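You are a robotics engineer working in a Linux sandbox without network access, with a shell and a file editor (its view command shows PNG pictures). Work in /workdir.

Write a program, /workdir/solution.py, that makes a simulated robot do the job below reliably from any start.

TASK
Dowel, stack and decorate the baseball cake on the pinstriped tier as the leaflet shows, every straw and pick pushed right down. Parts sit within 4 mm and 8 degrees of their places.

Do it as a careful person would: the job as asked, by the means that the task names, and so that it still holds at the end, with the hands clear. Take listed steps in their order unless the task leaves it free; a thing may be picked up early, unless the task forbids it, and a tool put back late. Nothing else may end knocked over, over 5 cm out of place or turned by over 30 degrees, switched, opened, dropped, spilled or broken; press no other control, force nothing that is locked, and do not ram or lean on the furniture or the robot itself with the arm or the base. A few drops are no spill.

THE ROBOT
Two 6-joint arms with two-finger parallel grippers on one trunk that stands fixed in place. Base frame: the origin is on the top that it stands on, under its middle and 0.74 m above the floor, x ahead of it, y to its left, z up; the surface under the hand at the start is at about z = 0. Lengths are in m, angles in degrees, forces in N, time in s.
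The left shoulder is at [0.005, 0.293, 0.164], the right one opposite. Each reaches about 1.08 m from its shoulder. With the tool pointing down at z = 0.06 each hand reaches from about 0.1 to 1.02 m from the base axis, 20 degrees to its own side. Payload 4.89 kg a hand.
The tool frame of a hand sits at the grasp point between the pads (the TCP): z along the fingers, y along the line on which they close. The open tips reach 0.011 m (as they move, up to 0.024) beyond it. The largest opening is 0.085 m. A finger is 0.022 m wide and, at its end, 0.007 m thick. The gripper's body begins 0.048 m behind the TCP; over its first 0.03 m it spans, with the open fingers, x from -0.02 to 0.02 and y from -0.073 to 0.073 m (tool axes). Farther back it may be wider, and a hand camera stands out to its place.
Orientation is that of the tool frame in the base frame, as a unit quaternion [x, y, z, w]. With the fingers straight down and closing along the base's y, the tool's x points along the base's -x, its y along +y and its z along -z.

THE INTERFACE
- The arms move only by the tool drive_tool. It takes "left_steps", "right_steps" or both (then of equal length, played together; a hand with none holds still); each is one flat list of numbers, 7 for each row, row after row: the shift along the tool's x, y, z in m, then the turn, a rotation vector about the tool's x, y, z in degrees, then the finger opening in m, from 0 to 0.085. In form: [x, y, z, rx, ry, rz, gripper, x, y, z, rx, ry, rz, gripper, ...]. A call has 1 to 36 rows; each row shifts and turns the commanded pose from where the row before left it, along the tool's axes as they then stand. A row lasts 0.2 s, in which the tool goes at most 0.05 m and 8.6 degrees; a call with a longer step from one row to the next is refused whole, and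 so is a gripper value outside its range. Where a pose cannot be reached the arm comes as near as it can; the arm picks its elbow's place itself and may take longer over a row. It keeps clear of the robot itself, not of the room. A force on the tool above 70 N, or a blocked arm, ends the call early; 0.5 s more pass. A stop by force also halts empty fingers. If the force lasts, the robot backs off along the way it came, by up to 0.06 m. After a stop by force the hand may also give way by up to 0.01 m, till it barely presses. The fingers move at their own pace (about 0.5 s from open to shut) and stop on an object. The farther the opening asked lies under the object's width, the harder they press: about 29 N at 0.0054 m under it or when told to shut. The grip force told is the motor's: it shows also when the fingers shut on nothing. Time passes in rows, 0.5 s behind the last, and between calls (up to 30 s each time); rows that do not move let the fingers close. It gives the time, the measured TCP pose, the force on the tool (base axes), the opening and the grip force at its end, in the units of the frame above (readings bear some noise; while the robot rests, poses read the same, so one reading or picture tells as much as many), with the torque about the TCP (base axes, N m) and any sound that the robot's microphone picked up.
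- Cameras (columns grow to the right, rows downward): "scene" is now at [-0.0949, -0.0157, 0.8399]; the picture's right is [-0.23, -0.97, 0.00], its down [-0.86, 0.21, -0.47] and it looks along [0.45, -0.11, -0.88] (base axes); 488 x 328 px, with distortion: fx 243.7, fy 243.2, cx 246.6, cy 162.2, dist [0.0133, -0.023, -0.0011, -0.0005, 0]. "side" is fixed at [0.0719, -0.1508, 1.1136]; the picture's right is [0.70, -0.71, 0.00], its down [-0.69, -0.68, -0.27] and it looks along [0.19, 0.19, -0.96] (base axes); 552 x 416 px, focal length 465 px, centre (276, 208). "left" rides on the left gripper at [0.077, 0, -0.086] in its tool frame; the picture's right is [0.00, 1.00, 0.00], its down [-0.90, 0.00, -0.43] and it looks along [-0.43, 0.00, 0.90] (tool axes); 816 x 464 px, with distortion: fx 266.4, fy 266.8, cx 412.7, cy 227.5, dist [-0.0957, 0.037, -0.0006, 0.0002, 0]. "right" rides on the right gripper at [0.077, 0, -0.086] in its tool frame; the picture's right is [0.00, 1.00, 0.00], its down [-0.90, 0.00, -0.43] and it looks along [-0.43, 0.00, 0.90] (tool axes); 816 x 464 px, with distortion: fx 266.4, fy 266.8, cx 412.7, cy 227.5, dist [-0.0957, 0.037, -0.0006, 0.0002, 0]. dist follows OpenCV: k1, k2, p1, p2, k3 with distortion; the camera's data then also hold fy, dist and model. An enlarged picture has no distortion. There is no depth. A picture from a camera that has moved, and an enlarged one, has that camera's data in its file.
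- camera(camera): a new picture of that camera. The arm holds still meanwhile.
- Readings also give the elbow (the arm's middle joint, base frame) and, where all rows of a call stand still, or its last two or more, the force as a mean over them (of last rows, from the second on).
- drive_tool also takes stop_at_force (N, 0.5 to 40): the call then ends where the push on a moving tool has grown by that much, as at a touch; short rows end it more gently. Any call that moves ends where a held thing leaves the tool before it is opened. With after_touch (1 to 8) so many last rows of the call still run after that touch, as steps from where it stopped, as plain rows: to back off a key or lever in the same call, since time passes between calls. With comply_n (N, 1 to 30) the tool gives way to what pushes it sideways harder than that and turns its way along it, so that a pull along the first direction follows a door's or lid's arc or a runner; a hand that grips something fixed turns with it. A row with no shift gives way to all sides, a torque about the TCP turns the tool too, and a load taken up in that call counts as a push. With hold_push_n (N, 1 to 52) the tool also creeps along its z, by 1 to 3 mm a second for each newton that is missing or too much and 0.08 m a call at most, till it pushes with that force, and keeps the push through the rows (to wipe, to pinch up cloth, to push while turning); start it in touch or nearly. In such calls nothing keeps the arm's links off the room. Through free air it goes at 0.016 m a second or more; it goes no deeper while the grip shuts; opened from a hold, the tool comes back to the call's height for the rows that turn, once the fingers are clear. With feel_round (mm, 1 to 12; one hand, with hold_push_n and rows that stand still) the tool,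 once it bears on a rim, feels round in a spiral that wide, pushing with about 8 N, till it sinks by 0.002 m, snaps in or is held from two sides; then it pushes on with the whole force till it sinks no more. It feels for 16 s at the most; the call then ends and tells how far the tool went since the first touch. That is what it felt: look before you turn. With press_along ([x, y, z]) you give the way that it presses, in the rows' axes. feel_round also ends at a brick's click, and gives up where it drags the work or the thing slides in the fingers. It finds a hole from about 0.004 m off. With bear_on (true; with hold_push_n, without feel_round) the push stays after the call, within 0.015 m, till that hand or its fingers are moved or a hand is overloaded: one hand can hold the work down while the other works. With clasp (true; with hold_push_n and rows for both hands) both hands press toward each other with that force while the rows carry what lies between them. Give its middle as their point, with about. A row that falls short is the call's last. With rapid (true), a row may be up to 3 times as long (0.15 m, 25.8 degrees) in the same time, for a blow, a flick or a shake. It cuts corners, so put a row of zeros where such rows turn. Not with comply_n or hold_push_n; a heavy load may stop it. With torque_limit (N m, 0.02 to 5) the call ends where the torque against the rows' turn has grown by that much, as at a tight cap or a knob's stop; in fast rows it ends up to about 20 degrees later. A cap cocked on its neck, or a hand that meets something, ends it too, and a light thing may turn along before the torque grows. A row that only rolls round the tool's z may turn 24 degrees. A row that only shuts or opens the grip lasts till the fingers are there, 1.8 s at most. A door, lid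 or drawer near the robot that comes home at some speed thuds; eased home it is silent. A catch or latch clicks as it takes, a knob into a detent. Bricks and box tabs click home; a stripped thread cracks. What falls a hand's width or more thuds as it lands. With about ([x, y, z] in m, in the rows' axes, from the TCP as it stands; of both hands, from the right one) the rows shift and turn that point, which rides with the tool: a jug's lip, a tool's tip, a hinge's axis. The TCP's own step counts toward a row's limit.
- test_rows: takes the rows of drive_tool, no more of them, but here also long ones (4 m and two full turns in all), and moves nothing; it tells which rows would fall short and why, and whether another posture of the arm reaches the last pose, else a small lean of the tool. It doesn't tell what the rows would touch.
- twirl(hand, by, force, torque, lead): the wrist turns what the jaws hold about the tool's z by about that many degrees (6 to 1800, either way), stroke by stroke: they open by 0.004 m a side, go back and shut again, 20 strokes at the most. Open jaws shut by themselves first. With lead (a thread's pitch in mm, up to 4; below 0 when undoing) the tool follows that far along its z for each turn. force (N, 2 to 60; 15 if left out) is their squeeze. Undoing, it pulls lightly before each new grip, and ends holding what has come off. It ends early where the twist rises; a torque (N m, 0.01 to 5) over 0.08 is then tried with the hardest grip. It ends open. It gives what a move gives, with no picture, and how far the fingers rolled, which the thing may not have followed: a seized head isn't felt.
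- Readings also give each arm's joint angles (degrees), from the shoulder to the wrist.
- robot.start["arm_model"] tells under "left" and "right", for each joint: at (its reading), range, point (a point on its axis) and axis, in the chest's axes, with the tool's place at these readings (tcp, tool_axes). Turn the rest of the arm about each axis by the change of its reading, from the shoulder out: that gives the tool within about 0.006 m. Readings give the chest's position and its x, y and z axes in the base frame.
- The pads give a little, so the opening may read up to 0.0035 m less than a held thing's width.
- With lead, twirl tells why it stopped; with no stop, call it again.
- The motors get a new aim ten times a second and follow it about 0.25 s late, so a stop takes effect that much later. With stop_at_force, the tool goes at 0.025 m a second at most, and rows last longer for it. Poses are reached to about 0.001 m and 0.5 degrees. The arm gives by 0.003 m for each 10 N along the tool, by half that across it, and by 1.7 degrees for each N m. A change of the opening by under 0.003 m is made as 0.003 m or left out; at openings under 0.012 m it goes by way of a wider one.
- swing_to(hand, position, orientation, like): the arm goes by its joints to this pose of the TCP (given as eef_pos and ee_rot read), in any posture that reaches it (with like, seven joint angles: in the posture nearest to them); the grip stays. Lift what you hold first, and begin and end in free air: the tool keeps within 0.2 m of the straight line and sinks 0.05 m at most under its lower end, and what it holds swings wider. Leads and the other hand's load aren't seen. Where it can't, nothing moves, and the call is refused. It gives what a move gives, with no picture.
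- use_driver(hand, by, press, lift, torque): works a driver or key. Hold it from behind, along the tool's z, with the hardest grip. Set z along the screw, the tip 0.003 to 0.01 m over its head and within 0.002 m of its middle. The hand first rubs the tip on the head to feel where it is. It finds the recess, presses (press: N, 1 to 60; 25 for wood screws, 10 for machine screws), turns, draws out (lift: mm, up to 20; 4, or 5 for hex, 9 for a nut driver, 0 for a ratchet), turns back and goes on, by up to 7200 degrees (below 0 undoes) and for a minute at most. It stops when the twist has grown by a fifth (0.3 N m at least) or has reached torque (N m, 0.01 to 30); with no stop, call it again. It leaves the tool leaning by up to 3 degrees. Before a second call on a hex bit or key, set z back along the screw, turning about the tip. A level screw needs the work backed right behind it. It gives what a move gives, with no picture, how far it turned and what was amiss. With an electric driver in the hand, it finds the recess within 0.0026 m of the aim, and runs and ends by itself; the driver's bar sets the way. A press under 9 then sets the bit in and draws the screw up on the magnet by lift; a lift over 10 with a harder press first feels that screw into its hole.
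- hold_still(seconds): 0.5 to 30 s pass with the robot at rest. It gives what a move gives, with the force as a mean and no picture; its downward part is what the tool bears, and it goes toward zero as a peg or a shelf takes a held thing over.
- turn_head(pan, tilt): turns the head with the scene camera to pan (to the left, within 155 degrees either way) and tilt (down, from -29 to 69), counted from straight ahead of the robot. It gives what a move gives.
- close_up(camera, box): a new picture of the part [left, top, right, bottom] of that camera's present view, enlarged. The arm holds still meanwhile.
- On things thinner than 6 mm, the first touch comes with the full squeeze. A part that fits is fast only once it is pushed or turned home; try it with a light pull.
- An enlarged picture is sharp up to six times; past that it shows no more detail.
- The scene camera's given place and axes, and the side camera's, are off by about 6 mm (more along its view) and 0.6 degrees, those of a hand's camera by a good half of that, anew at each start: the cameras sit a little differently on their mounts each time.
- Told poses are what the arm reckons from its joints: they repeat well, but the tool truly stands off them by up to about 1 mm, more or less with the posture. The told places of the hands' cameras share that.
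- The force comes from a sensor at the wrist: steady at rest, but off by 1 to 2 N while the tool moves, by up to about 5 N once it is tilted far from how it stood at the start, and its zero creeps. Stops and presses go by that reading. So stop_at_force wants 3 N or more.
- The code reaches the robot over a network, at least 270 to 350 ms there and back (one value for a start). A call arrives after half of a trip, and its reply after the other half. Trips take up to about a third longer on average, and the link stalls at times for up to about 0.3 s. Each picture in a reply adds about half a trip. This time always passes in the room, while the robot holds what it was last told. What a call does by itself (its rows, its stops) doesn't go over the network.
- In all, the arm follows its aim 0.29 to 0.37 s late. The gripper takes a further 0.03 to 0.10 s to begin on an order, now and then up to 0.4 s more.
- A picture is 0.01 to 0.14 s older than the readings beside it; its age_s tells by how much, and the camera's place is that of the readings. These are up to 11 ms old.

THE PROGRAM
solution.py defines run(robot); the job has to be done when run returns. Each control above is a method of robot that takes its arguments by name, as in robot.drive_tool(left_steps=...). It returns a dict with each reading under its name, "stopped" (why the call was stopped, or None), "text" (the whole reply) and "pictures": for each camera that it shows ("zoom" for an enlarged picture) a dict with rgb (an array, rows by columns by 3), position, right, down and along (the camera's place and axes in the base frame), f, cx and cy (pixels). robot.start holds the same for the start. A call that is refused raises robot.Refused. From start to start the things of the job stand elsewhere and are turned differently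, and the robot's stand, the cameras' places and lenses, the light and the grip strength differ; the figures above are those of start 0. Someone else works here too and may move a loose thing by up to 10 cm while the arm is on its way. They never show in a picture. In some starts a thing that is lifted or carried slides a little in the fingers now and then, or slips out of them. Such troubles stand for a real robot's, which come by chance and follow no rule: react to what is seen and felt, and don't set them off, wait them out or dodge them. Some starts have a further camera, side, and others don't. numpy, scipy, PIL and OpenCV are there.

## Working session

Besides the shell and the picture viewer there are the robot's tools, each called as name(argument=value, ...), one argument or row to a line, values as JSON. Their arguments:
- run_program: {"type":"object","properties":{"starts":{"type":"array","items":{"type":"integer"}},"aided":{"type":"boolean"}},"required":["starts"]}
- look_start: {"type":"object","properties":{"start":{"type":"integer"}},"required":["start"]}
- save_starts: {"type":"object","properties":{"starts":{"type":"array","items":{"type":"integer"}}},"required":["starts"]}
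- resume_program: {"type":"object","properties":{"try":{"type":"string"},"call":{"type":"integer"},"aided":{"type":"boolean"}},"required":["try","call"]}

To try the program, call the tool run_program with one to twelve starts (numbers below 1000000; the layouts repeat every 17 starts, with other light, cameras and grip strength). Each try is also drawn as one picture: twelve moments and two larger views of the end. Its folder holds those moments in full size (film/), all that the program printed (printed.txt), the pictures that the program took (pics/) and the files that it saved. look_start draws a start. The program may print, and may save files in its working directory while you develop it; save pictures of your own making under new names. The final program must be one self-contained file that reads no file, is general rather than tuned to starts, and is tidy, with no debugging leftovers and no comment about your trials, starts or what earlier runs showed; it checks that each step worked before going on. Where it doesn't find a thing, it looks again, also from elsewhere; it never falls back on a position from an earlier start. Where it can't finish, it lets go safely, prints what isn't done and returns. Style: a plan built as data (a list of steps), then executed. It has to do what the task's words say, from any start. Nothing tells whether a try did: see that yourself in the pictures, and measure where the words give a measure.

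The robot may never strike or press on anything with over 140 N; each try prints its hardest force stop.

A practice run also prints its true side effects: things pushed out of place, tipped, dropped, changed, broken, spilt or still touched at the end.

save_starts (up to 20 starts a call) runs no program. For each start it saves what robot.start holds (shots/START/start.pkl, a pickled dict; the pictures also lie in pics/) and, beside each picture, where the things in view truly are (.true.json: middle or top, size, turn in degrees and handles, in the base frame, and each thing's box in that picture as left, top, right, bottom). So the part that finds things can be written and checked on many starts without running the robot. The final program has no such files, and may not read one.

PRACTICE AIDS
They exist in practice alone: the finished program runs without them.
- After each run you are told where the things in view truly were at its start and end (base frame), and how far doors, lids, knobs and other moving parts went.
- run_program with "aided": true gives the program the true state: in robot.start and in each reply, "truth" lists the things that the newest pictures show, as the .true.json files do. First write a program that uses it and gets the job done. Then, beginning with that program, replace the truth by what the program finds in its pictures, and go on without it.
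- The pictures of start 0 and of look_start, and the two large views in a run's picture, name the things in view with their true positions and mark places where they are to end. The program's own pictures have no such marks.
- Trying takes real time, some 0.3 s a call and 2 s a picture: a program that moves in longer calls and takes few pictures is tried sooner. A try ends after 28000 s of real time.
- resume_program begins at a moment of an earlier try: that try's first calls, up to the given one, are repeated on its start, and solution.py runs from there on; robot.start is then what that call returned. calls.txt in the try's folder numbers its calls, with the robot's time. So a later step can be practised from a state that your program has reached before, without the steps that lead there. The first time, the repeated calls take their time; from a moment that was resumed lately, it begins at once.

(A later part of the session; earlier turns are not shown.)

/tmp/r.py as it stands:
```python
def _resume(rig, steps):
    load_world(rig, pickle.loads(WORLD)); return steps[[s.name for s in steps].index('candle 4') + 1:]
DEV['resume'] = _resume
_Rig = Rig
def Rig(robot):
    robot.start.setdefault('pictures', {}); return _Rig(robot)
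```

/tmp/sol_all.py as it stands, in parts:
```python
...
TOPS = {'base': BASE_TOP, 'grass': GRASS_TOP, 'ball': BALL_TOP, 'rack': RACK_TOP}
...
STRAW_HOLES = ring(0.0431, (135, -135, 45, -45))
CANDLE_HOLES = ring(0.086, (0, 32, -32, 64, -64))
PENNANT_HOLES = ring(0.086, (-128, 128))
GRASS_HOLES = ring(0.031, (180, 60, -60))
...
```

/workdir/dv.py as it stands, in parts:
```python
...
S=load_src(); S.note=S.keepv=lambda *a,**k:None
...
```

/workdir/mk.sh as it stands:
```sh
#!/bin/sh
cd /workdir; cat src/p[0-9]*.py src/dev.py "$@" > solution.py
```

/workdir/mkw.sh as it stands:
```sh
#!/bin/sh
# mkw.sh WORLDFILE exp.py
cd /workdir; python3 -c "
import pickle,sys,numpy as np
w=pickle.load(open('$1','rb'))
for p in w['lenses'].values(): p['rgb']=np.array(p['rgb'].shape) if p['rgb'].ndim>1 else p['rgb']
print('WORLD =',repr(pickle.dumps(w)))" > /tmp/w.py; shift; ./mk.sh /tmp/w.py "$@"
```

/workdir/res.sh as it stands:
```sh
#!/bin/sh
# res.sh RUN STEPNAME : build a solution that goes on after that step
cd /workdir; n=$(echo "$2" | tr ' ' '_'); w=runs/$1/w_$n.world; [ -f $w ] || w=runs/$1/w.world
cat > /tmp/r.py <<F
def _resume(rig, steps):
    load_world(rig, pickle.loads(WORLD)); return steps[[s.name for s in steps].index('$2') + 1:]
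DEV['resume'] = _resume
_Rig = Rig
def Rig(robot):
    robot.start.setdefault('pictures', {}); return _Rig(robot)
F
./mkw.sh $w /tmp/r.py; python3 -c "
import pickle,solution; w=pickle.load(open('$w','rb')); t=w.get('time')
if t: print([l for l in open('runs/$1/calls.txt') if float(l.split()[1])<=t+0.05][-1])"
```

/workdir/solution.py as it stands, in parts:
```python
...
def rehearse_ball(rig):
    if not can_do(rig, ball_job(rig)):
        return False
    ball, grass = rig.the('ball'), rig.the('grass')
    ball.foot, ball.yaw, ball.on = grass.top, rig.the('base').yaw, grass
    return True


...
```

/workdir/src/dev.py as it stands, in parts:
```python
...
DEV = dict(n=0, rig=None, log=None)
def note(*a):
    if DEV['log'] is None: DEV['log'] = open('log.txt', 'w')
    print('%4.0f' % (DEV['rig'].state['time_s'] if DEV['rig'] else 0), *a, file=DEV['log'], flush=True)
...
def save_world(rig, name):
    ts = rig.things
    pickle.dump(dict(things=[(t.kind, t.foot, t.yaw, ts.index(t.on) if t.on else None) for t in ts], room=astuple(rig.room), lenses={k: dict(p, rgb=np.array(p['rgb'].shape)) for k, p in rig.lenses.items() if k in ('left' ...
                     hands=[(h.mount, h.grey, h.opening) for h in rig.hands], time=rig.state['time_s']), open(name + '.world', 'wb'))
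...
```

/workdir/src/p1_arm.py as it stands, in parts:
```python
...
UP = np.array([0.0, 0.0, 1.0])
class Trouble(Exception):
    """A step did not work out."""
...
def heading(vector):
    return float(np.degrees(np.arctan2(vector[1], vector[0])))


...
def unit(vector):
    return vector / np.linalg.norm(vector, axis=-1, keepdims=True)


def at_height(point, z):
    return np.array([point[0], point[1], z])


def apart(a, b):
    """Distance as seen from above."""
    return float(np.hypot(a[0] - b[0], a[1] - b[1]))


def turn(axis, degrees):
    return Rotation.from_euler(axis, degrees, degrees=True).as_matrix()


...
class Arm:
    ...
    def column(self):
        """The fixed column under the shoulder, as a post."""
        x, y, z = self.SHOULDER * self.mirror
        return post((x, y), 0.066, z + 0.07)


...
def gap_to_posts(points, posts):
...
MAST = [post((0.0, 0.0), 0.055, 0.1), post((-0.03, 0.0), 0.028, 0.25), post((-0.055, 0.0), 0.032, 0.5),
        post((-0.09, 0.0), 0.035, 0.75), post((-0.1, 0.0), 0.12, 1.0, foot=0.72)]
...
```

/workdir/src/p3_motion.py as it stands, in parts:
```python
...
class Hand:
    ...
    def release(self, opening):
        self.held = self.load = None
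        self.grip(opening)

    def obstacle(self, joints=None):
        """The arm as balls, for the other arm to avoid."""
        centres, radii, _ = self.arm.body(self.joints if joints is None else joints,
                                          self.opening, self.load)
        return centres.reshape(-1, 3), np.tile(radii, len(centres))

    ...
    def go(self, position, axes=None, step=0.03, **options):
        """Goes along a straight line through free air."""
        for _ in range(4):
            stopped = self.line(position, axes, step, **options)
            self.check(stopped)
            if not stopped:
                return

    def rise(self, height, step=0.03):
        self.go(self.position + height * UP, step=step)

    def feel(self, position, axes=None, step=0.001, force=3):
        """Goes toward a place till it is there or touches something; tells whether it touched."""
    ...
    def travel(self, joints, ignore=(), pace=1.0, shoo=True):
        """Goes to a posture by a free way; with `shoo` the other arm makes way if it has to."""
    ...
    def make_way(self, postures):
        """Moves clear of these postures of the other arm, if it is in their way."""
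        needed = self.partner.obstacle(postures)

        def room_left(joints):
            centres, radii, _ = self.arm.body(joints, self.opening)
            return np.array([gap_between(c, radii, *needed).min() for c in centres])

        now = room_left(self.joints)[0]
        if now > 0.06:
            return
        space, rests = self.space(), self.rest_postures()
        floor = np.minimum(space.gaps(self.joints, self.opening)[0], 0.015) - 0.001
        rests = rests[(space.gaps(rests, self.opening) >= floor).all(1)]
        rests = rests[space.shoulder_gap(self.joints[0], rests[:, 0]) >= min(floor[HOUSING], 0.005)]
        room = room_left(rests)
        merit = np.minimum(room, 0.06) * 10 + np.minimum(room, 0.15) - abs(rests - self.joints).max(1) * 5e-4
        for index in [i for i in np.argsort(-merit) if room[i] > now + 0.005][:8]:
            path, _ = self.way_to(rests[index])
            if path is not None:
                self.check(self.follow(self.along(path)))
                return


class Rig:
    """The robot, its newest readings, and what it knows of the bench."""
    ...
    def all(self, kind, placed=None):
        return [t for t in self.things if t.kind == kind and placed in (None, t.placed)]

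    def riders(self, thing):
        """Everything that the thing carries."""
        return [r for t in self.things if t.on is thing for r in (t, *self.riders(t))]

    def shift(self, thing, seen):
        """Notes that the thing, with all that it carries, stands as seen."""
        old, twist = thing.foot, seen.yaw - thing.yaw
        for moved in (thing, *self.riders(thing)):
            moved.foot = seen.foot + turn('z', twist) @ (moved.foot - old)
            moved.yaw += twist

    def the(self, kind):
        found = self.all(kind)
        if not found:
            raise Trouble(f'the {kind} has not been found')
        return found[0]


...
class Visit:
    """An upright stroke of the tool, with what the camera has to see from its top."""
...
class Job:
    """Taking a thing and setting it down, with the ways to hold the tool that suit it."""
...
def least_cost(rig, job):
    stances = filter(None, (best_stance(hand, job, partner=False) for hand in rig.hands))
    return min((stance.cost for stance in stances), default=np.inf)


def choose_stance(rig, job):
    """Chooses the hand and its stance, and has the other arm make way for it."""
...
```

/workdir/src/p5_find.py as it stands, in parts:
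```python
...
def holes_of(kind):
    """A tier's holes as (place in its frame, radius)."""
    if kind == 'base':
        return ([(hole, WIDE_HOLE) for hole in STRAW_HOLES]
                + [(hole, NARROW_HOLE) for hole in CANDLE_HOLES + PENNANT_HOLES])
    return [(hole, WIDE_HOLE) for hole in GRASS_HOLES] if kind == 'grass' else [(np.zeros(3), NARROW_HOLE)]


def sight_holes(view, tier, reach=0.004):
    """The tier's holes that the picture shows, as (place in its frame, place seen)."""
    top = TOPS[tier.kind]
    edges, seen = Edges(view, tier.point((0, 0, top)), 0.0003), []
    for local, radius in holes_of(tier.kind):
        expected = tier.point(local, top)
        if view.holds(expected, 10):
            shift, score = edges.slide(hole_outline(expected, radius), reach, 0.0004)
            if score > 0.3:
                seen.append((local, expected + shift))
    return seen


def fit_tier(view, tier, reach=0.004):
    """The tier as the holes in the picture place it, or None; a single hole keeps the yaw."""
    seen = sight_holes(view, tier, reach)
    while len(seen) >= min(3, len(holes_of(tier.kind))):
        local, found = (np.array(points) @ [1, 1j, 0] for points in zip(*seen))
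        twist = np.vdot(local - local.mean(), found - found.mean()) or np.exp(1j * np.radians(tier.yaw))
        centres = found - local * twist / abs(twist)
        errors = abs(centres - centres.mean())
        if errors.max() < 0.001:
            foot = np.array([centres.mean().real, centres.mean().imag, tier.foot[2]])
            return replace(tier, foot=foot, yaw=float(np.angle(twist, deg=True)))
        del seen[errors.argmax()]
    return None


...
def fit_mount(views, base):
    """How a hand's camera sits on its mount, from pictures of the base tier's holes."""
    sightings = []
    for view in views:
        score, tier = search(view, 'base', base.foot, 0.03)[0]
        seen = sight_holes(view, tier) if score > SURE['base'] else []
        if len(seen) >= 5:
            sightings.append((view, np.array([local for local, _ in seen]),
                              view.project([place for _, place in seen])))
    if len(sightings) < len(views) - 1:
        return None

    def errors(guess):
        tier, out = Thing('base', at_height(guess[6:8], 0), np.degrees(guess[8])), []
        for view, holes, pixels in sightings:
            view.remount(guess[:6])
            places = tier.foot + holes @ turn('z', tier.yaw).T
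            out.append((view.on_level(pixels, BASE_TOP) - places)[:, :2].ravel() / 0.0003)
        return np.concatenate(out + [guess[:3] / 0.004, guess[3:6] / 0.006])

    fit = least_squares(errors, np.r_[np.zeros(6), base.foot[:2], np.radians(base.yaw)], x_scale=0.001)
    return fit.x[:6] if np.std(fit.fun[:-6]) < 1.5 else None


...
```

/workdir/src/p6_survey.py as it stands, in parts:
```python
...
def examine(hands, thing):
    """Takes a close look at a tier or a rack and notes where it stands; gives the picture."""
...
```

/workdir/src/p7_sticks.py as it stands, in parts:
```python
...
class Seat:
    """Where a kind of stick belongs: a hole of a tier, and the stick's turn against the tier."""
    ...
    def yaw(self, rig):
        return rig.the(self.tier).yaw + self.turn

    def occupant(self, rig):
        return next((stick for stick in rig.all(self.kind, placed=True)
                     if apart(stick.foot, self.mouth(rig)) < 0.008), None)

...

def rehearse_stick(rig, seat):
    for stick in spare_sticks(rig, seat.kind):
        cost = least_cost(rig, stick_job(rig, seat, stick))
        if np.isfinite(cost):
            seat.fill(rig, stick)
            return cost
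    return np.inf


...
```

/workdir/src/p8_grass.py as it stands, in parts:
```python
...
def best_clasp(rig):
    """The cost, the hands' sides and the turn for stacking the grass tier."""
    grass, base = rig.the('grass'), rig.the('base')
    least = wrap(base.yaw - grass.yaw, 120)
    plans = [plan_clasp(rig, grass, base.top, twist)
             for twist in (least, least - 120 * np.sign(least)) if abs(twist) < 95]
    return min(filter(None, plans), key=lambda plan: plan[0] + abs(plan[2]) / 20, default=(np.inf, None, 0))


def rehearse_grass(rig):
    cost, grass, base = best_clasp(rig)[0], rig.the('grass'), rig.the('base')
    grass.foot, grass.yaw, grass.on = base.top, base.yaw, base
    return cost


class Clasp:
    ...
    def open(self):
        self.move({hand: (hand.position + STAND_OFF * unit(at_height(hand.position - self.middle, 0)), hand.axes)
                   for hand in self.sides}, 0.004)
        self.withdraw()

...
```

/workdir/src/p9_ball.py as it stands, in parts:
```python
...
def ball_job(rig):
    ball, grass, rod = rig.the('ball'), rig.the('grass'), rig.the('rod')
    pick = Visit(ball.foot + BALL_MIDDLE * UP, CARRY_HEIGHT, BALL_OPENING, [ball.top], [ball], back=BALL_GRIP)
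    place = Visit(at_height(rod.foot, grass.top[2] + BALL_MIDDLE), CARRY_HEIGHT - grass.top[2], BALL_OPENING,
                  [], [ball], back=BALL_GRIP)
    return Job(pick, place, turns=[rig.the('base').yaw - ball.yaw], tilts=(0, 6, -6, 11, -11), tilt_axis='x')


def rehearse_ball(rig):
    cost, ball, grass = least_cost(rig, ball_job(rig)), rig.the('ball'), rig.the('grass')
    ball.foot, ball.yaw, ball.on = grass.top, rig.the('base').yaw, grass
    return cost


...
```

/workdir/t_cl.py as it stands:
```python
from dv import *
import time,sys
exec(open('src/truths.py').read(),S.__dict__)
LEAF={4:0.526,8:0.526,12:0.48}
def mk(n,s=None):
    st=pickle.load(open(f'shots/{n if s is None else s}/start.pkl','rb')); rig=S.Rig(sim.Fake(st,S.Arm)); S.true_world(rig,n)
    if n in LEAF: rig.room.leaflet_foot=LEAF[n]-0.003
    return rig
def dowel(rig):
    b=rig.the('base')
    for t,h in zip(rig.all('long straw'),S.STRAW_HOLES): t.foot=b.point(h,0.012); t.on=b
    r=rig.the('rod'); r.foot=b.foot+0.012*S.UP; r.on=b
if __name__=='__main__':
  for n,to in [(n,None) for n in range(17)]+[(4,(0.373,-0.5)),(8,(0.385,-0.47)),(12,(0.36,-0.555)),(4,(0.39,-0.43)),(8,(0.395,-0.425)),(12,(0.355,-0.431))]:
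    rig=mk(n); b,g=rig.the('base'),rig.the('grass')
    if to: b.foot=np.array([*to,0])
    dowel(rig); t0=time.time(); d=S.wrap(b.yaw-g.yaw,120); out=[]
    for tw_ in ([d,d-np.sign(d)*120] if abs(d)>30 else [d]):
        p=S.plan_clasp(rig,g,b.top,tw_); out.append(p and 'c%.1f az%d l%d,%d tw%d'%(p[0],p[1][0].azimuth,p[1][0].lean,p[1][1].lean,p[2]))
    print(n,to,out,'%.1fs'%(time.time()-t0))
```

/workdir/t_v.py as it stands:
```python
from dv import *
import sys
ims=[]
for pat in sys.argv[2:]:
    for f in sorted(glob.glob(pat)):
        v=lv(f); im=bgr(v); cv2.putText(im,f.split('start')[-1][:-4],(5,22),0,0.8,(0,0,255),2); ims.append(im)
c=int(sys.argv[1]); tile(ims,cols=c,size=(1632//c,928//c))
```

```bash
cd /workdir; cat > src/p9m_room.py <<'E'


# ---------------------------------------------------------------- making room

BOARD_RADIUS, PUSH_RADIUS, PUSH_OPENING = 0.123, 0.131, 0.03
TOO_TIGHT = 16


def rehearse(rig, steps, spot):
    """The costs of as many of the steps in a row as the arms could do with the cake at this spot."""
    base, saved = rig.the('base'), [replace(thing) for thing in rig.things]
    rig.shift(base, replace(base, foot=spot))
    costs = list(itertools.takewhile(lambda cost: cost < TOO_TIGHT,
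                                     (step.rehearse(rig, *step.arguments) for step in steps)))
    for thing, was in zip(rig.things, saved):
        vars(thing).update(vars(was))
    return costs


def way_is_free(rig, spot):
    """Whether the cake's board can slide straight to this spot."""
    base, room = rig.the('base'), rig.room
    posts = [p for thing in rig.things if thing not in (base, *rig.riders(base)) for p in thing.posts()]
    way = np.linspace(base.foot, spot, 12) + 0.005 * UP
    gaps = np.minimum.reduce([gap_to_posts(way, posts + MAST + [hand.arm.column() for hand in rig.hands]),
                              room.leaflet_foot - way[:, 0], way[:, 1] - room.right_wall,
                              room.neighbour - way[:, 1]]) - BOARD_RADIUS
    return gaps.min() > min(0.008, gaps[0] - 0.001)


def push_job(rig, spot):
    """The fingers stand behind the board, leaning away from the cake."""
    base = rig.the('base')
    behind_board = -(PUSH_RADIUS + 0.014) * unit(spot - base.foot)
    return Job(Visit(base.foot + behind_board + 0.042 * UP, 0.16, PUSH_OPENING, []),
               Visit(spot + behind_board + 0.042 * UP, 0.16, PUSH_OPENING, [], [base, *rig.riders(base)]),
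               [heading(behind_board)], [0], tilts=(-6,))


def slide_cake(rig, spot):
    base = rig.the('base')
    way, stance = unit(spot - base.foot), choose_stance(rig, push_job(rig, spot))
    hand, axes, start = stance.hand, stance.pick_axes, stance.job.pick.spot
    hand.opening = PUSH_OPENING
    hand.travel(stance.picking[-1])
    try:
        hand.go(start, axes, step=0.008, stop_at_force=6)
        if not hand.feel(at_height(start, 0.015), axes, force=4) or hand.position[2] > 0.028:
            raise Trouble('the fingers do not get down beside the board')
        height = hand.position[2] + 0.002
        hand.go(at_height(start, height), axes)
        hand.go(at_height(spot - PUSH_RADIUS * way, height), axes, step=0.003, stop_at_force=18)
    finally:
        pushed = max((hand.position - base.foot) @ way + PUSH_RADIUS, 0)
        note('pushed', pushed, hand.force, height if 'height' in dir() else 0)  # dev
        rig.shift(base, replace(base, foot=base.foot + pushed * way))
        hand.go(hand.position - 0.014 * way * (pushed > 0) + 0.005 * UP, step=0.005)
        hand.rise(stance.job.place.rise)
    examine(rig.hands, base)


def make_room(rig, steps):
    """If the cake stands too near a shoulder for the next step, slides it to where most steps can be done."""
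    foot = rig.the('base').foot
    if rehearse(rig, steps[:1], foot):
        return
    ticks = np.arange(-0.165, 0.17, 0.015)
    spots = [foot + [x, y, 0] for x in ticks for y in ticks if 0.02 < np.hypot(x, y) < 0.17]
    merits = [(sum(TOO_TIGHT + 4 - cost for cost in rehearse(rig, steps, spot)) - 200 * apart(spot, foot), spot)
              for spot in spots if way_is_free(rig, spot) and least_cost(rig, push_job(rig, spot)) < TOO_TIGHT]
    merit, spot = max(merits, key=lambda pair: pair[0], default=(-np.inf, foot))
    note('room', len(merits), merit, spot - foot)  # dev
    if merit > -200 * apart(spot, foot):
        slide_cake(rig, spot)
E
cat > src/p9z_plan.py <<'E'


# ---------------------------------------------------------------- the plan

@dataclass
class Step:
    name: str
    perform: callable
    rehearse: callable = None
    arguments: tuple = ()
    concerns: tuple = ()        # what is looked at anew before another attempt
    attempts: int = 4


def stick_steps(kind, tier, holes, turn=0.0):
    return [Step(f'{kind} {number}' if len(holes) > 1 else kind, set_stick, rehearse_stick,
                 (Seat(kind, tier, hole, turn),), (kind, 'base', tier))
            for number, hole in enumerate(holes, 1)]


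PLAN = [
    Step('finding the parts', find_things, attempts=2),
    Step('checking the cameras', check_cameras),
    Step('measuring the parts', measure_things),
    *stick_steps('long straw', 'base', STRAW_HOLES),
    *stick_steps('rod', 'base', [np.zeros(3)]),
    Step('grass tier', stack_grass, rehearse_grass, concerns=('base',)),
    *stick_steps('short straw', 'grass', GRASS_HOLES),
    Step('ball', stack_ball, rehearse_ball, concerns=('base',), attempts=8),
    *stick_steps('candle', 'base', CANDLE_HOLES),
    *stick_steps('red pennant', 'base', PENNANT_HOLES[:1], -90),
    *stick_steps('yellow pennant', 'base', PENNANT_HOLES[1:], 90),
    *stick_steps('star', 'ball', [np.zeros(3)], 90),
]


def let_go(rig):
    """Sets down whatever a hand still holds, on what lies under it."""
    for hand in rig.hands:
        if hand.held and hand.gripping:
            hand.feel(at_height(hand.position, 0.03), step=0.002)
        if hand.held:
            hand.release(min(hand.width + 0.02, 0.085))
            hand.rise(0.05)


def review(rig, kinds):
    """Looks anew at these tiers, and at the racks of these sticks."""
    for kind in dict.fromkeys(kinds):
        things = rig.all(kind) if kind in TOPS else [stick.on for stick in rig.all(kind, placed=False)]
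        for thing in things[:1]:
            try:
                examine(rig.hands, thing)
            except Trouble as trouble:
                print(trouble)


def clear_hands(rig):
    """Lets go, and takes any hand that is near the cake up and away."""
    let_go(rig)
    for hand, base in itertools.product(rig.hands, rig.all('base')):
        hand.keep_clear(base.foot + np.outer((0.05, 0.15, 0.25), UP), np.full(3, 0.14))


def achieve(rig, steps):
    """Tries the first of the steps till it has worked; tells whether it has."""
    step = steps[0]
    for attempt in range(step.attempts):
        note('==', step.name)  # dev
        try:
            if attempt:
                let_go(rig)
                review(rig, step.concerns)
            if step.rehearse:
                make_room(rig, steps)
            step.perform(rig, *step.arguments)
            save_world(rig, 'w_' + step.name.replace(' ', '_'))  # dev
            return True
        except Trouble as trouble:
            print(f'{step.name}: {trouble}')
            note('TROUBLE', trouble)  # dev
    return False


def run(robot):
    rig = Rig(robot)
    DEV['rig'] = rig  # dev
    left_to_do = list(PLAN)
    left_to_do = DEV.get('resume', lambda rig, steps: steps)(rig, left_to_do)  # dev
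    while left_to_do and achieve(rig, left_to_do):
        left_to_do.pop(0)
    try:
        clear_hands(rig)
    except Trouble as trouble:
        print(f'clearing the hands: {trouble}')
    print('not done: ' + ', '.join(step.name for step in left_to_do) if left_to_do else 'done')
E
python3 - <<'E'
def sub(p,a,b,n=1):
    s=open(p).read(); assert s.count(a)>=1,(p,a); open(p,'w').write(s.replace(a,b))
sub('src/p3_motion.py','''        """Moves clear of these postures of the other arm, if it is in their way."""
        needed = self.partner.obstacle(postures)

        def room_left''','''        """Moves clear of these postures of the other arm, if it is in their way."""
        self.keep_clear(*self.partner.obstacle(postures))

    def keep_clear(self, *needed):
        """Goes to a rest posture away from these balls (centres, radii), if the arm is near them."""
        def room_left''')
sub('src/p7_sticks.py','''def rehearse_stick(rig, seat):
''','''def rehearse_stick(rig, seat):
    if seat.occupant(rig):
        return 0.0
''')
sub('src/p8_grass.py','''    cost, grass, base = best_clasp(rig)[0], rig.the('grass'), rig.the('base')
''','''    grass, base = rig.the('grass'), rig.the('base')
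    cost = 0.0 if grass.placed else best_clasp(rig)[0]
''')
sub('src/p9_ball.py','''    cost, ball, grass = least_cost(rig, ball_job(rig)), rig.the('ball'), rig.the('grass')
''','''    ball, grass = rig.the('ball'), rig.the('grass')
    cost = 0.0 if ball.placed else least_cost(rig, ball_job(rig))
''')
sub('src/p5_find.py','''def fit_tier(view, tier, reach=0.004):
    """The tier as the holes in the picture place it, or None; a single hole keeps the yaw."""
    seen = sight_holes(view, tier, reach)
    while len(seen) >= min(3, len(holes_of(tier.kind))):
''','''def fit_tier(view, tier, reach=0.004, filled=()):
    """The tier as its free holes in the picture place it, or None; a single hole keeps the yaw."""
    holes = [hole for hole in holes_of(tier.kind) if not any(apart(hole[0], place) < 0.01 for place in filled)]
    seen = sight_holes(view, tier, holes, reach)
    while len(seen) >= np.clip(len(holes), 1, 3):
''')
sub('src/p5_find.py','''def sight_holes(view, tier, reach=0.004):
    """The tier's holes that the picture shows, as (place in its frame, place seen)."""''','''def sight_holes(view, tier, holes, reach=0.004):
    """Those of the tier's holes that the picture shows, as (place in its frame, place seen)."""''')
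sub('src/p5_find.py','for local, radius in holes_of(tier.kind):\n        expected','for local, radius in holes:\n        expected')
sub('src/p5_find.py',"seen = sight_holes(view, tier) if","seen = sight_holes(view, tier, holes_of('base')) if")
E
grep -n "def measure" -A16 src/p6_survey.py
```

```text
126:def measure(rig, view, thing, reach):
127-    """The thing as a picture places it within `reach` of where it was, or None."""
128-    stacked = any(rider.kind in TOPS for rider in rig.riders(thing))
129-    score, seen = search(view, thing.kind, thing.foot, reach, stacked)[0]
130-    note('measure', thing.kind, round(score, 2), ((seen.foot - thing.foot)[:2] * 1000).round())  # dev
131-    if score < SURE[thing.kind]:
132-        return None
133-    seen.yaw = thing.yaw + wrap(seen.yaw - thing.yaw, YAW_SEARCH[thing.kind][0])
134-    if thing.kind == 'rack':
135-        return fit_rack(view, seen)
136-    seen = fit_tier(view, seen)
137-    if seen and thing.kind == 'ball':
138-        seen.yaw = fit_ball_yaw(view, seen)
139-    return seen
140-
141-
142-def relocate(rig, thing, hand):
--
191:def measure_things(rig):
192-    for thing in sorted((t for t in rig.things if t.kind in TOPS), key=lambda t: t.foot[1]):
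193-        examine(rig.hands, thing)
194-    bound_room(rig)
195-    find_leaflet(rig)
196-    note('measured', *['%s %s %.1f' % (t.kind, t.foot[:2].round(4), t.yaw) for t in rig.things if t.kind in TOPS], rig.room)  # dev
```

```bash
cd /workdir; python3 - <<'E'
def sub(p,a,b,n=1):
    s=open(p).read(); assert s.count(a)>=1,(p,a); open(p,'w').write(s.replace(a,b))
sub('src/p6_survey.py','''    seen = fit_tier(view, seen)
''','''    seen = fit_tier(view, seen, filled=[turn('z', -thing.yaw) @ (rider.foot - thing.foot) for rider in rig.things
                                        if rider.on is thing and (stacked or 'straw' not in rider.kind)])
''')
E
cat > t_room2.py <<'E'
from t_cl import *
S.note=lambda *a:print('   ',*a)
def slide(rig,spot):
    st=S.choose_stance(rig,S.push_job(rig,spot)); st.hand.travel(st.picking[-1]); b=rig.the('base'); rig.shift(b,S.replace(b,foot=spot))
S.slide_cake=slide
for n in (4,12):
    rig=mk(n); steps=S.PLAN[3:]
    for i,st in enumerate(steps):
        t0=time.time(); S.make_room(rig,steps[i:]); print(n,st.name,round(st.rehearse(rig,*st.arguments),1),'%.0fs'%(time.time()-t0))
E
python3 t_room2.py
```

```text
4 long straw 1 0.0 1s
4 long straw 2 0.0 0s
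4 long straw 3 0.7 1s
4 long straw 4 0.3 0s
4 rod 0.0 1s
    room 37 228.33701809966078 [ 0.075 -0.045  0.   ]
    stance left 6.1 6
4 grass tier 6.2 72s
4 short straw 1 0.0 1s
4 short straw 2 0.1 1s
4 short straw 3 0.2 1s
4 ball 0.2 0s
4 candle 1 1.4 0s
4 candle 2 1.1 0s
4 candle 3 1.0 0s
4 candle 4 0.9 0s
4 candle 5 1.0 0s
4 red pennant 1.7 0s
4 yellow pennant 0.2 0s
4 star 0.2 0s
12 long straw 1 0.1 1s
12 long straw 2 0.1 1s
12 long straw 3 0.7 1s
12 long straw 4 0.3 0s
12 rod 0.0 0s
    room 41 86.66309102014164 [ 0.015 -0.015  0.   ]
    stance left 0.5 6
12 grass tier 8.4 70s
12 short straw 1 0.0 1s
12 short straw 2 0.2 1s
12 short straw 3 0.1 0s
12 ball 0.4 0s
    room 51 125.1329169901157 [ 0.015 -0.12   0.   ]
    stance right 0.8 6
12 candle 1 3.3 62s
12 candle 2 1.3 1s
12 candle 3 2.0 1s
12 candle 4 1.3 1s
12 candle 5 0.7 1s
12 red pennant 2.0 0s
12 yellow pennant 0.4 0s
12 star 0.4 0s
```

```bash
cd /workdir; ./mk.sh; python3 -c "import solution"
```

```text
(no output)
```

run_program(
  starts=[4,12,6],
  aided=true,
)

```text
start 4: the program ran to its end; ended at 22 s after 4 calls; force stops 0; side effects: none; picture: runs/034_start4/film.png
truly, at the start (base frame, m): pinstriped tier middle [0.315, -0.429, 0.054], turned -94.0 degrees; grass tier middle [0.431, -0.18, 0.031], turned -86.0 degrees; baseball tier middle [0.369, -0.666, 0.039], turned -27.0 degrees; long dowel straw middle [0.26, -0.231, 0.067], turned 90.0 degrees; long dowel straw middle [0.306, -0.139, 0.067], turned 90.0 degrees; long dowel straw middle [0.306, -0.185, 0.067], turned 90.0 degrees; long dowel straw middle [0.306, -0.231, 0.067], turned 90.0 degrees; short dowel straw middle [0.26, -0.093, 0.049], turned 90.0 degrees; short dowel straw middle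 [0.26, -0.139, 0.049], turned 90.0 degrees; short dowel straw middle [0.26, -0.185, 0.049], turned 90.0 degrees; centre rod middle [0.306, -0.093, 0.099], turned 90.0 degrees; bat candle middle [0.231, -0.702, 0.063], turned 86.0 degrees; pennant middle [0.237, -0.628, 0.072], turned 86.0 degrees; pennant middle [0.222, -0.822, 0.072], turned -94.0 degrees; star topper middle [0.227, -0.748, 0.061], turned -94.0 degrees; cake leaflet middle [0.622, -0.275, 0.133], turned -90.0 degrees
truly, at the end (base frame, m): pinstriped tier middle [0.315, -0.429, 0.054], turned -94.0 degrees; grass tier middle [0.431, -0.18, 0.031], turned -86.0 degrees; baseball tier middle [0.369, -0.666, 0.039], turned -27.0 degrees; long dowel straw middle [0.26, -0.231, 0.067], turned 90.0 degrees; long dowel straw middle [0.306, -0.139, 0.067], turned 90.0 degrees; long dowel straw middle [0.306, -0.185, 0.067], turned 90.0 degrees; long dowel straw middle [0.306, -0.231, 0.067], turned 90.0 degrees; short dowel straw middle [0.26, -0.093, 0.049], turned 90.0 degrees; short dowel straw middle [0.26, -0.139, 0.049], turned 90.0 degrees; short dowel straw middle [0.26, -0.185, 0.049], turned 90.0 degrees; centre rod middle [0.306, -0.093, 0.099], turned 90.0 degrees; bat candle middle [0.189, -0.653, 0.063], turned 86.0 degrees; bat candle middle [0.185, -0.698, 0.063], turned 86.0 degrees; bat candle middle [0.182, -0.744, 0.063], turned 86.0 degrees; bat candle middle [0.178, -0.79, 0.063], turned 86.0 degrees; bat candle middle [0.231, -0.702, 0.063], turned 86.0 degrees
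checking the cameras: no camera can get there
checking the cameras: no camera can get there
checking the cameras: no camera can get there
checking the cameras: no camera can get there
not done: checking the cameras, measuring the parts, long straw 1, long straw 2, long straw 3, long straw 4, rod, grass tier, short straw 1, short straw 2, short straw 3, ball, candle 1, candle 2, candle 3, candle 4, candle 5, red pennant, yellow pennant, star

start 12: the program ran to its end; ended at 22 s after 6 calls; force stops 0; side effects: none; picture: runs/034_start12/film.png
truly, at the start (base frame, m): pinstriped tier middle [0.315, -0.431, 0.054], turned -94.0 degrees; grass tier middle [0.382, -0.194, 0.031], turned -95.0 degrees; baseball tier middle [0.424, -0.78, 0.039], turned 90.0 degrees; long dowel straw middle [0.163, -0.24, 0.067], turned 96.0 degrees; long dowel straw middle [0.199, -0.144, 0.067], turned 96.0 degrees; long dowel straw middle [0.203, -0.189, 0.067], turned 96.0 degrees; long dowel straw middle [0.208, -0.235, 0.067], turned 96.0 degrees; short dowel straw middle [0.148, -0.103, 0.049], turned 96.0 degrees; short dowel straw middle [0.153, -0.148, 0.049], turned 96.0 degrees; short dowel straw middle [0.158, -0.194, 0.049], turned 96.0 degrees; centre rod middle [0.194, -0.098, 0.099], turned 96.0 degrees; bat candle middle [0.113, -0.61, 0.063], turned 93.0 degrees; bat candle middle [0.116, -0.656, 0.063], turned 93.0 degrees; bat candle middle [0.119, -0.702, 0.063], turned 93.0 degrees; bat candle middle [0.122, -0.748, 0.063], turned 93.0 degrees; bat candle middle [0.162, -0.653, 0.063], turned 93.0 degrees
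truly, at the end (base frame, m): pinstriped tier middle [0.315, -0.431, 0.054], turned -94.0 degrees; grass tier middle [0.382, -0.194, 0.031], turned -95.0 degrees; baseball tier middle [0.424, -0.78, 0.039], turned 90.0 degrees; long dowel straw middle [0.163, -0.24, 0.067], turned 96.0 degrees; long dowel straw middle [0.199, -0.144, 0.067], turned 96.0 degrees; long dowel straw middle [0.203, -0.189, 0.067], turned 96.0 degrees; long dowel straw middle [0.208, -0.235, 0.067], turned 96.0 degrees; short dowel straw middle [0.148, -0.103, 0.049], turned 96.0 degrees; short dowel straw middle [0.153, -0.148, 0.049], turned 96.0 degrees; short dowel straw middle [0.158, -0.194, 0.049], turned 96.0 degrees; centre rod middle [0.194, -0.098, 0.099], turned 96.0 degrees; bat candle middle [0.113, -0.61, 0.063], turned 93.0 degrees; bat candle middle [0.116, -0.656, 0.063], turned 93.0 degrees; bat candle middle [0.119, -0.702, 0.063], turned 93.0 degrees; bat candle middle [0.122, -0.748, 0.063], turned 93.0 degrees; bat candle middle [0.162, -0.653, 0.063], turned 93.0 degrees
checking the cameras: no camera can get there
checking the cameras: no camera can get there
checking the cameras: no camera can get there
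checking the cameras: no camera can get there
not done: checking the cameras, measuring the parts, long straw 1, long straw 2, long straw 3, long straw 4, rod, grass tier, short straw 1, short straw 2, short straw 3, ball, candle 1, candle 2, candle 3, candle 4, candle 5, red pennant, yellow pennant, star

start 6: the program ran to its end; ended at 428 s after 169 calls; force stops 0; side effects: none; picture: runs/034_start6/film.png
truly, at the start (base frame, m): pinstriped tier middle [0.354, -0.025, 0.054], turned 89.0 degrees; grass tier middle [0.418, 0.243, 0.031], turned -73.0 degrees; baseball tier middle [0.49, -0.252, 0.039], turned 164.0 degrees; long dowel straw middle [0.207, 0.169, 0.067], turned 78.0 degrees; long dowel straw middle [0.271, 0.249, 0.067], turned 78.0 degrees; long dowel straw middle [0.261, 0.204, 0.067], turned 78.0 degrees; long dowel straw middle [0.251, 0.159, 0.067], turned 78.0 degrees; short dowel straw middle [0.236, 0.304, 0.049], turned 78.0 degrees; short dowel straw middle [0.226, 0.259, 0.049], turned 78.0 degrees; short dowel straw middle [0.216, 0.214, 0.049], turned 78.0 degrees; centre rod middle [0.281, 0.294, 0.099], turned 78.0 degrees; bat candle middle [0.161, -0.271, 0.063], turned 113.0 degrees; bat candle middle [0.179, -0.313, 0.063], turned 113.0 degrees; bat candle middle [0.197, -0.355, 0.063], turned 113.0 degrees; bat candle middle [0.215, -0.398, 0.063], turned 113.0 degrees; bat candle middle [0.221, -0.295, 0.063], turned 113.0 degrees
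truly, at the end (base frame, m): pinstriped tier middle [0.354, -0.025, 0.054], turned 89.0 degrees; grass tier middle [0.414, 0.183, 0.024], turned -61.0 degrees; baseball tier middle [0.49, -0.252, 0.039], turned 164.0 degrees; long dowel straw middle [0.323, 0.006, 0.059], turned 71.0 degrees; long dowel straw middle [0.384, -0.056, 0.059], turned 48.0 degrees; long dowel straw middle [0.385, 0.005, 0.059], turned 54.0 degrees; long dowel straw middle [0.323, -0.055, 0.059], turned 53.0 degrees; short dowel straw middle [0.236, 0.304, 0.049], turned 78.0 degrees; short dowel straw middle [0.226, 0.259, 0.049], turned 78.0 degrees; short dowel straw middle [0.216, 0.214, 0.049], turned 78.0 degrees; centre rod middle [0.354, -0.025, 0.106], turned 38.0 degrees; bat candle middle [0.161, -0.271, 0.063], turned 113.0 degrees; bat candle middle [0.179, -0.313, 0.063], turned 113.0 degrees; bat candle middle [0.197, -0.355, 0.063], turned 113.0 degrees; bat candle middle [0.215, -0.398, 0.063], turned 113.0 degrees; bat candle middle [0.221, -0.295, 0.063], turned 113.0 degrees
grass tier: the grass tier is not between the hands
grass tier: the grass cannot be made out
grass tier: the grass cannot be made out
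grass tier: the grass cannot be made out
not done: grass tier, short straw 1, short straw 2, short straw 3, ball, candle 1, candle 2, candle 3, candle 4, candle 5, red pennant, yellow pennant, star
```

```bash
cd /workdir; for d in runs/034_*; do echo $d; cat $d/printed.txt; done
```

```text
runs/034_start12
checking the cameras: no camera can get there
checking the cameras: no camera can get there
checking the cameras: no camera can get there
checking the cameras: no camera can get there
not done: checking the cameras, measuring the parts, long straw 1, long straw 2, long straw 3, long straw 4, rod, grass tier, short straw 1, short straw 2, short straw 3, ball, candle 1, candle 2, candle 3, candle 4, candle 5, red pennant, yellow pennant, star
runs/034_start4
checking the cameras: no camera can get there
checking the cameras: no camera can get there
checking the cameras: no camera can get there
checking the cameras: no camera can get there
not done: checking the cameras, measuring the parts, long straw 1, long straw 2, long straw 3, long straw 4, rod, grass tier, short straw 1, short straw 2, short straw 3, ball, candle 1, candle 2, candle 3, candle 4, candle 5, red pennant, yellow pennant, star
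runs/034_start6
grass tier: the grass tier is not between the hands
grass tier: the grass cannot be made out
grass tier: the grass cannot be made out
grass tier: the grass cannot be made out
not done: grass tier, short straw 1, short straw 2, short straw 3, ball, candle 1, candle 2, candle 3, candle 4, candle 5, red pennant, yellow pennant, star
```

```bash
cd /workdir; cut -c1-250 runs/034_start6/log.txt; cat runs/034_start4/log.txt runs/034_start12/log.txt | grep -v "==\|TROUBLE"| cut -c1-250
```

```text
   0 == finding the parts
   2 line [ 0. -1.  0.] [(0.122, 0.31)]
   2 found base [ 0.354 -0.023] 358 grass [0.418 0.247] 76 rack [0.244 0.235] 78 rack [ 0.202 -0.322] 114 ball [ 0.492 -0.251] 78
   2 == checking the cameras
  30 mount left [-1.2 -2.6  2.6] [-0.08  0.36  0.03]
  52 mount right [-4.  -1.6  3.2] [ 0.45 -0.18  0.03]
  52 == measuring the parts
  58 measure rack 0.97 [ 8. -4.]
  62 measure ball 0.95 [0. 0.]
  66 measure base 0.99 [ 0. -2.]
  73 measure rack 0.88 [ 0. -2.]
  77 measure grass 0.98 [ 2. -2.]
  80 line [1. 0. 0.] [(0.06, 0.34), (0.128, 0.2)]
  80 line [0. 1. 0.] [(0.002, 0.13), (0.008, 0.12), (0.048, 0.21), (0.066, 0.13), (0.1, 0.15), (0.116, 0.14)]
  80 measured base [ 0.3547 -0.0252] -1.7 grass [0.4183 0.2441] 76.5 rack [0.2438 0.2322] 77.5 rack [ 0.2102 -0.3254] 112.5 ball [ 0.4907 -0.252 ] 74.0 Room(right_wall=-0.5317895793680828, back_wall=0.7, leaflet_foot=0.5343333333333332, leaflet_end=-
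  80 == long straw 1
  80 stance left 0.1 0
  85 pre long straw 1.15 1.0 [ 0.1 -0.5]
  93 grip False 0.0122 16.2
 100 tip 0.64 [(-0.3, 1.27)] -0.4
 100 hole 1.07 [-1.2  0.3] 0.37
 103 tip 0.62 [(0.1, 1.31), (-3.2, 1.31)] -0.1
 103 hole 1.13 [-0.1  0.2] 0.43
 109 entry 3 [-0.5  0.4 -8.5]
 116 home 72.6 False
 119 pride 3.432630082573936e-18
 119 true long[0.323, 0.006, 0.059] y71.0 t0 z[0.012, 0.107] [0.3239 0.0065 0.107 ]
 119 == long straw 2
 119 stance left 0.0 0
 123 pre long straw 1.16 1.0 [ 0.  -0.4]
 131 grip False 0.0122 17.5
 137 tip 0.65 [(0.3, 1.27), (-5.2, 1.31)] -0.4
 137 hole 1.11 [-0.4  0.2] 0.38
 140 tip 0.66 [(-0.1, 1.31), (-3.1, 1.29)] -0.6
 140 hole 1.1 [-0.4  0.1] 0.43
 147 entry 3 [-1.2  0.2 -8.2]
 153 home 72.4 False
 157 pride 3.4505485213332688e-18
 157 true long[0.323, -0.055, 0.059] y53.0 t0 z[0.012, 0.107] [ 0.3229 -0.0545  0.107 ]
 157 == long straw 3
 161 stance left 0.0 0
 165 pre long straw 1.11 1.0 [-0.5 -0.4]
 173 grip False 0.0122 16.2
 179 tip 0.66 [(0.4, 1.26)] -0.5
 179 hole 1.1 [-1.3  0.7] 0.37
 182 tip 0.67 [(-0.0, 1.31), (-2.9, 1.19)] -0.2
 182 hole 1.14 [-0.1  0.2] 0.45
 189 entry 3 [-0.4  0.8 -8.1]
 195 home 72.7 False
 199 pride 0.00039524356339006765
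 199 true long[0.385, 0.005, 0.059] y54.0 t0 z[0.012, 0.107] [0.3848 0.0051 0.107 ]
 199 == long straw 4
 199 stance left 0.1 0
 203 pre long straw 1.14 1.0 [-0.6 -0.4]
 211 grip False 0.0115 17.5
 216 tip 0.7 [(0.3, 1.29), (-4.2, 1.06)] -0.9
 216 hole 1.05 [-1.2  0.8] 0.43
 220 tip 0.7 [(-0.5, 1.29), (-3.6, 1.21)] -0.0
 220 hole 1.1 [0.3 0.1] 0.43
 227 entry 3 [-0.2  0.3 -8.7]
 233 home 72.1 False
 237 pride 3.502351787124802e-18
 237 true long[0.384, -0.056, 0.059] y48.0 t0 z[0.012, 0.107] [ 0.3831 -0.0557  0.107 ]
 237 == rod
 237 stance left 0.0 0
 241 pre rod 0.41 1.0 [-1.   0.1]
 249 grip False 0.0122 17.6
 255 tip 0.35 [(1.1, 1.22), (-4.2, 0.64)] -0.2
 255 hole 0.9 [-1.   0.5] 0.37
 258 tip 0.35 [(0.1, 1.29), (-2.3, 1.28)] 0.0
 258 hole 0.92 [0.1 0. ] 0.43
 265 entry 3 [ 0.2 -0.  -8.2]
 276 home 94.8 True
 280 stands 0.51 1.0 [-0.4  0.1]
 280 true cent[0.354, -0.025, 0.106] y38.0 t0 z[0.012, 0.199] [ 0.3537 -0.0247  0.107 ]
 280 == grass tier
 286 measure grass 0.99 [2. 2.]
 286 (Side(azimuth=114, lean=-22), Side(azimuth=294, lean=30)) 41.849834280788485
 302 grass [ 1.4 -0.5  0. ] -0.4
 308 grass [ 0.3 -0.3  0. ] -0.3
 316 carry  [0.42   0.2429 0.0001] [-3.   6.7  0.7] [ 1.2 -7.7  0.6]
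 318 carry  [0.4202 0.2431 0.0142] [-3.2  6.2 -1.3] [ 1.2 -6.9 -2. ]
 318 centre 0.71 [ 0.8 -0.8  0. ] gras[0.42, 0.243, 0.045] y-71.0 t0 z[0.013, 0.076]
 324 carry  [0.4206 0.2424 0.2171] [-2.6  7.2 -1.8] [ 1.3 -8.6 -2.2]
 330 carry  [ 0.3543 -0.023   0.219 ] [0.9 0.  1.1] [-0.9 -1.3  2.2]
 330 centre 0.11 [-5.3 -6.5  0. ] gras[0.401, 0.189, 0.031] y-55.0 t0 z[0.0, 0.062]
 332 carry  [ 0.3546 -0.0228  0.2185] [-4.8  2.3  1.5] [ 3.2 -3.5  1.3]
 338 carry  [0.4188 0.2428 0.2171] [-3.2  2.2  1.4] [ 0.4 -4.2 -0.3]
 346 carry  [0.4191 0.2421 0.0803] [-2.4  8.4 -0.9] [ 0.1 -9.3  2.6]
 351 carry  [0.4197 0.2421 0.0129] [-4.7  7.1  3.9] [  0.2 -10.   17. ]
 353 carry  [0.4194 0.2418 0.0116] [-4.1  6.3  5.2] [ -0.2 -10.2  17. ]
 355 carry  [0.4199 0.2419 0.0105] [-5.8  7.   4.5] [  0.  -13.3  18.5]
 357 carry  [0.4198 0.2418 0.009 ] [-4.7  6.8  5.3] [ -1.1 -13.4  18. ]
 358 carry  [0.4188 0.241  0.0079] [-6.2  7.7  5.5] [  0.4 -10.2  17.8]
 360 carry  [0.4192 0.2406 0.0063] [-7.2  8.6  7.5] [ -1.6 -10.6  17.6]
 365 TROUBLE the grass tier is not between the hands
 365 == grass tier
 372 measure base 0.92 [0. 0.]
 379 measure grass 0.01 [ -6. -24.]
 383 measure grass 0.94 [ 0. -4.]
 387 measure grass 0.96 [0. 0.]
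 387 TROUBLE the grass cannot be made out
 387 == grass tier
 390 measure base 0.92 [0. 0.]
 396 measure grass 0.95 [0. 0.]
 399 measure grass 0.95 [0. 0.]
 403 measure grass 0.95 [0. 0.]
 403 TROUBLE the grass cannot be made out
 403 == grass tier
 406 measure base 0.92 [0. 0.]
 412 measure grass 0.96 [0. 0.]
 416 measure grass 0.95 [0. 0.]
 420 measure grass 0.94 [0. 0.]
 420 TROUBLE the grass cannot be made out
   3 line [ 0. -1.  0.] [(0.128, 0.23)]
   3 found base [ 0.318 -0.429] 176 grass [ 0.432 -0.179] 64 rack [ 0.2   -0.723] 86 rack [ 0.28  -0.155] 90 ball [ 0.364 -0.667] 60
   2 line [ 0. -1.  0.] [(0.136, 0.16), (0.148, 0.15)]
  17 found base [ 0.31  -0.433] 176 grass [ 0.374 -0.197] 56 rack [ 0.17  -0.171] 98 ball [ 0.578 -0.132] 168 rack [ 0.134 -0.681] 94
```

View /workdir/runs/034_start6/film.png

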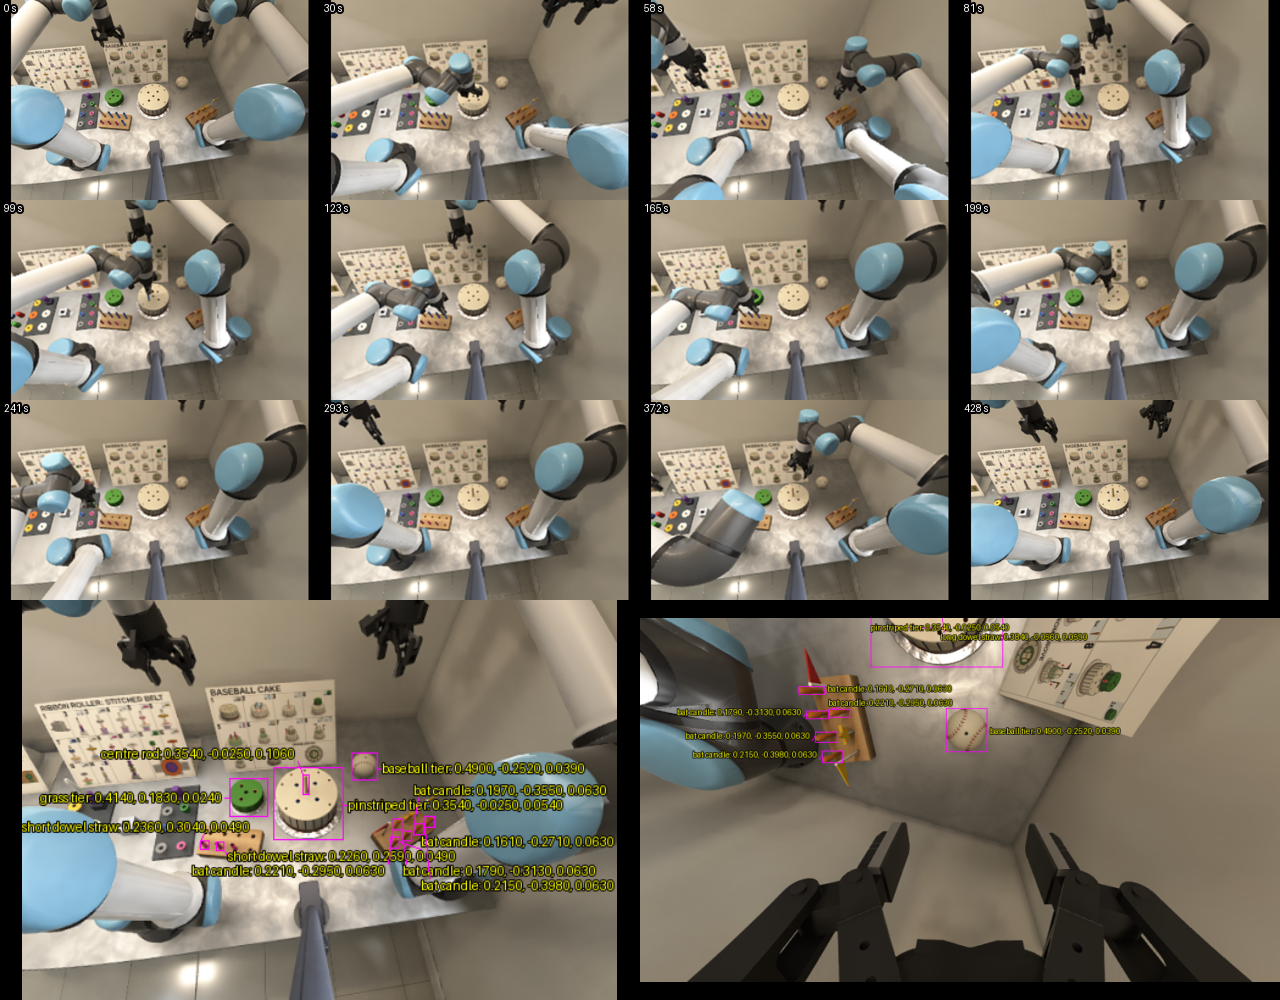

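```bash
cd /workdir; ls runs/034_start6/*.pkl | tail -22 | xargs -n1 basename | tr '\n' ' '; python3 t_v.py 3 'runs/034_start6/*clasp*' 'runs/034_start6/*held_grass*' 'runs/034_start6/04[0-6]_*pkl'; grep -n "twist\|about" e1[1-8].py | head -20; ./res.sh 034_start6 rod
```

```text
039_held_grass.pkl 040_examine_base.pkl 041_examine_grass.pkl 042_relocate.pkl 043_examine_grass.pkl 044_relocate.pkl 045_examine_grass.pkl 046_relocate.pkl 047_examine_base.pkl 048_examine_grass.pkl 049_relocate.pkl 050_examine_grass.pkl 051_relocate.pkl 052_examine_grass.pkl 053_relocate.pkl 054_examine_base.pkl 055_examine_grass.pkl 056_relocate.pkl 057_examine_grass.pkl 058_relocate.pkl 059_examine_grass.pkl 060_relocate.pkl e18.py:7:    sides, twist = best_clasp(rig); note(sides, twist)
e18.py:20:    c.carry(at_height(base.foot - grass.foot, 0), twist, step=0.012); st('over')
e18.py:32:    c.move({h: (h.position + STAND_OFF * toward(s.azimuth + twist), h.axes) for h, s in c.sides.items()}, 0.004); st('open')
106 279.5 s drive_tool
```

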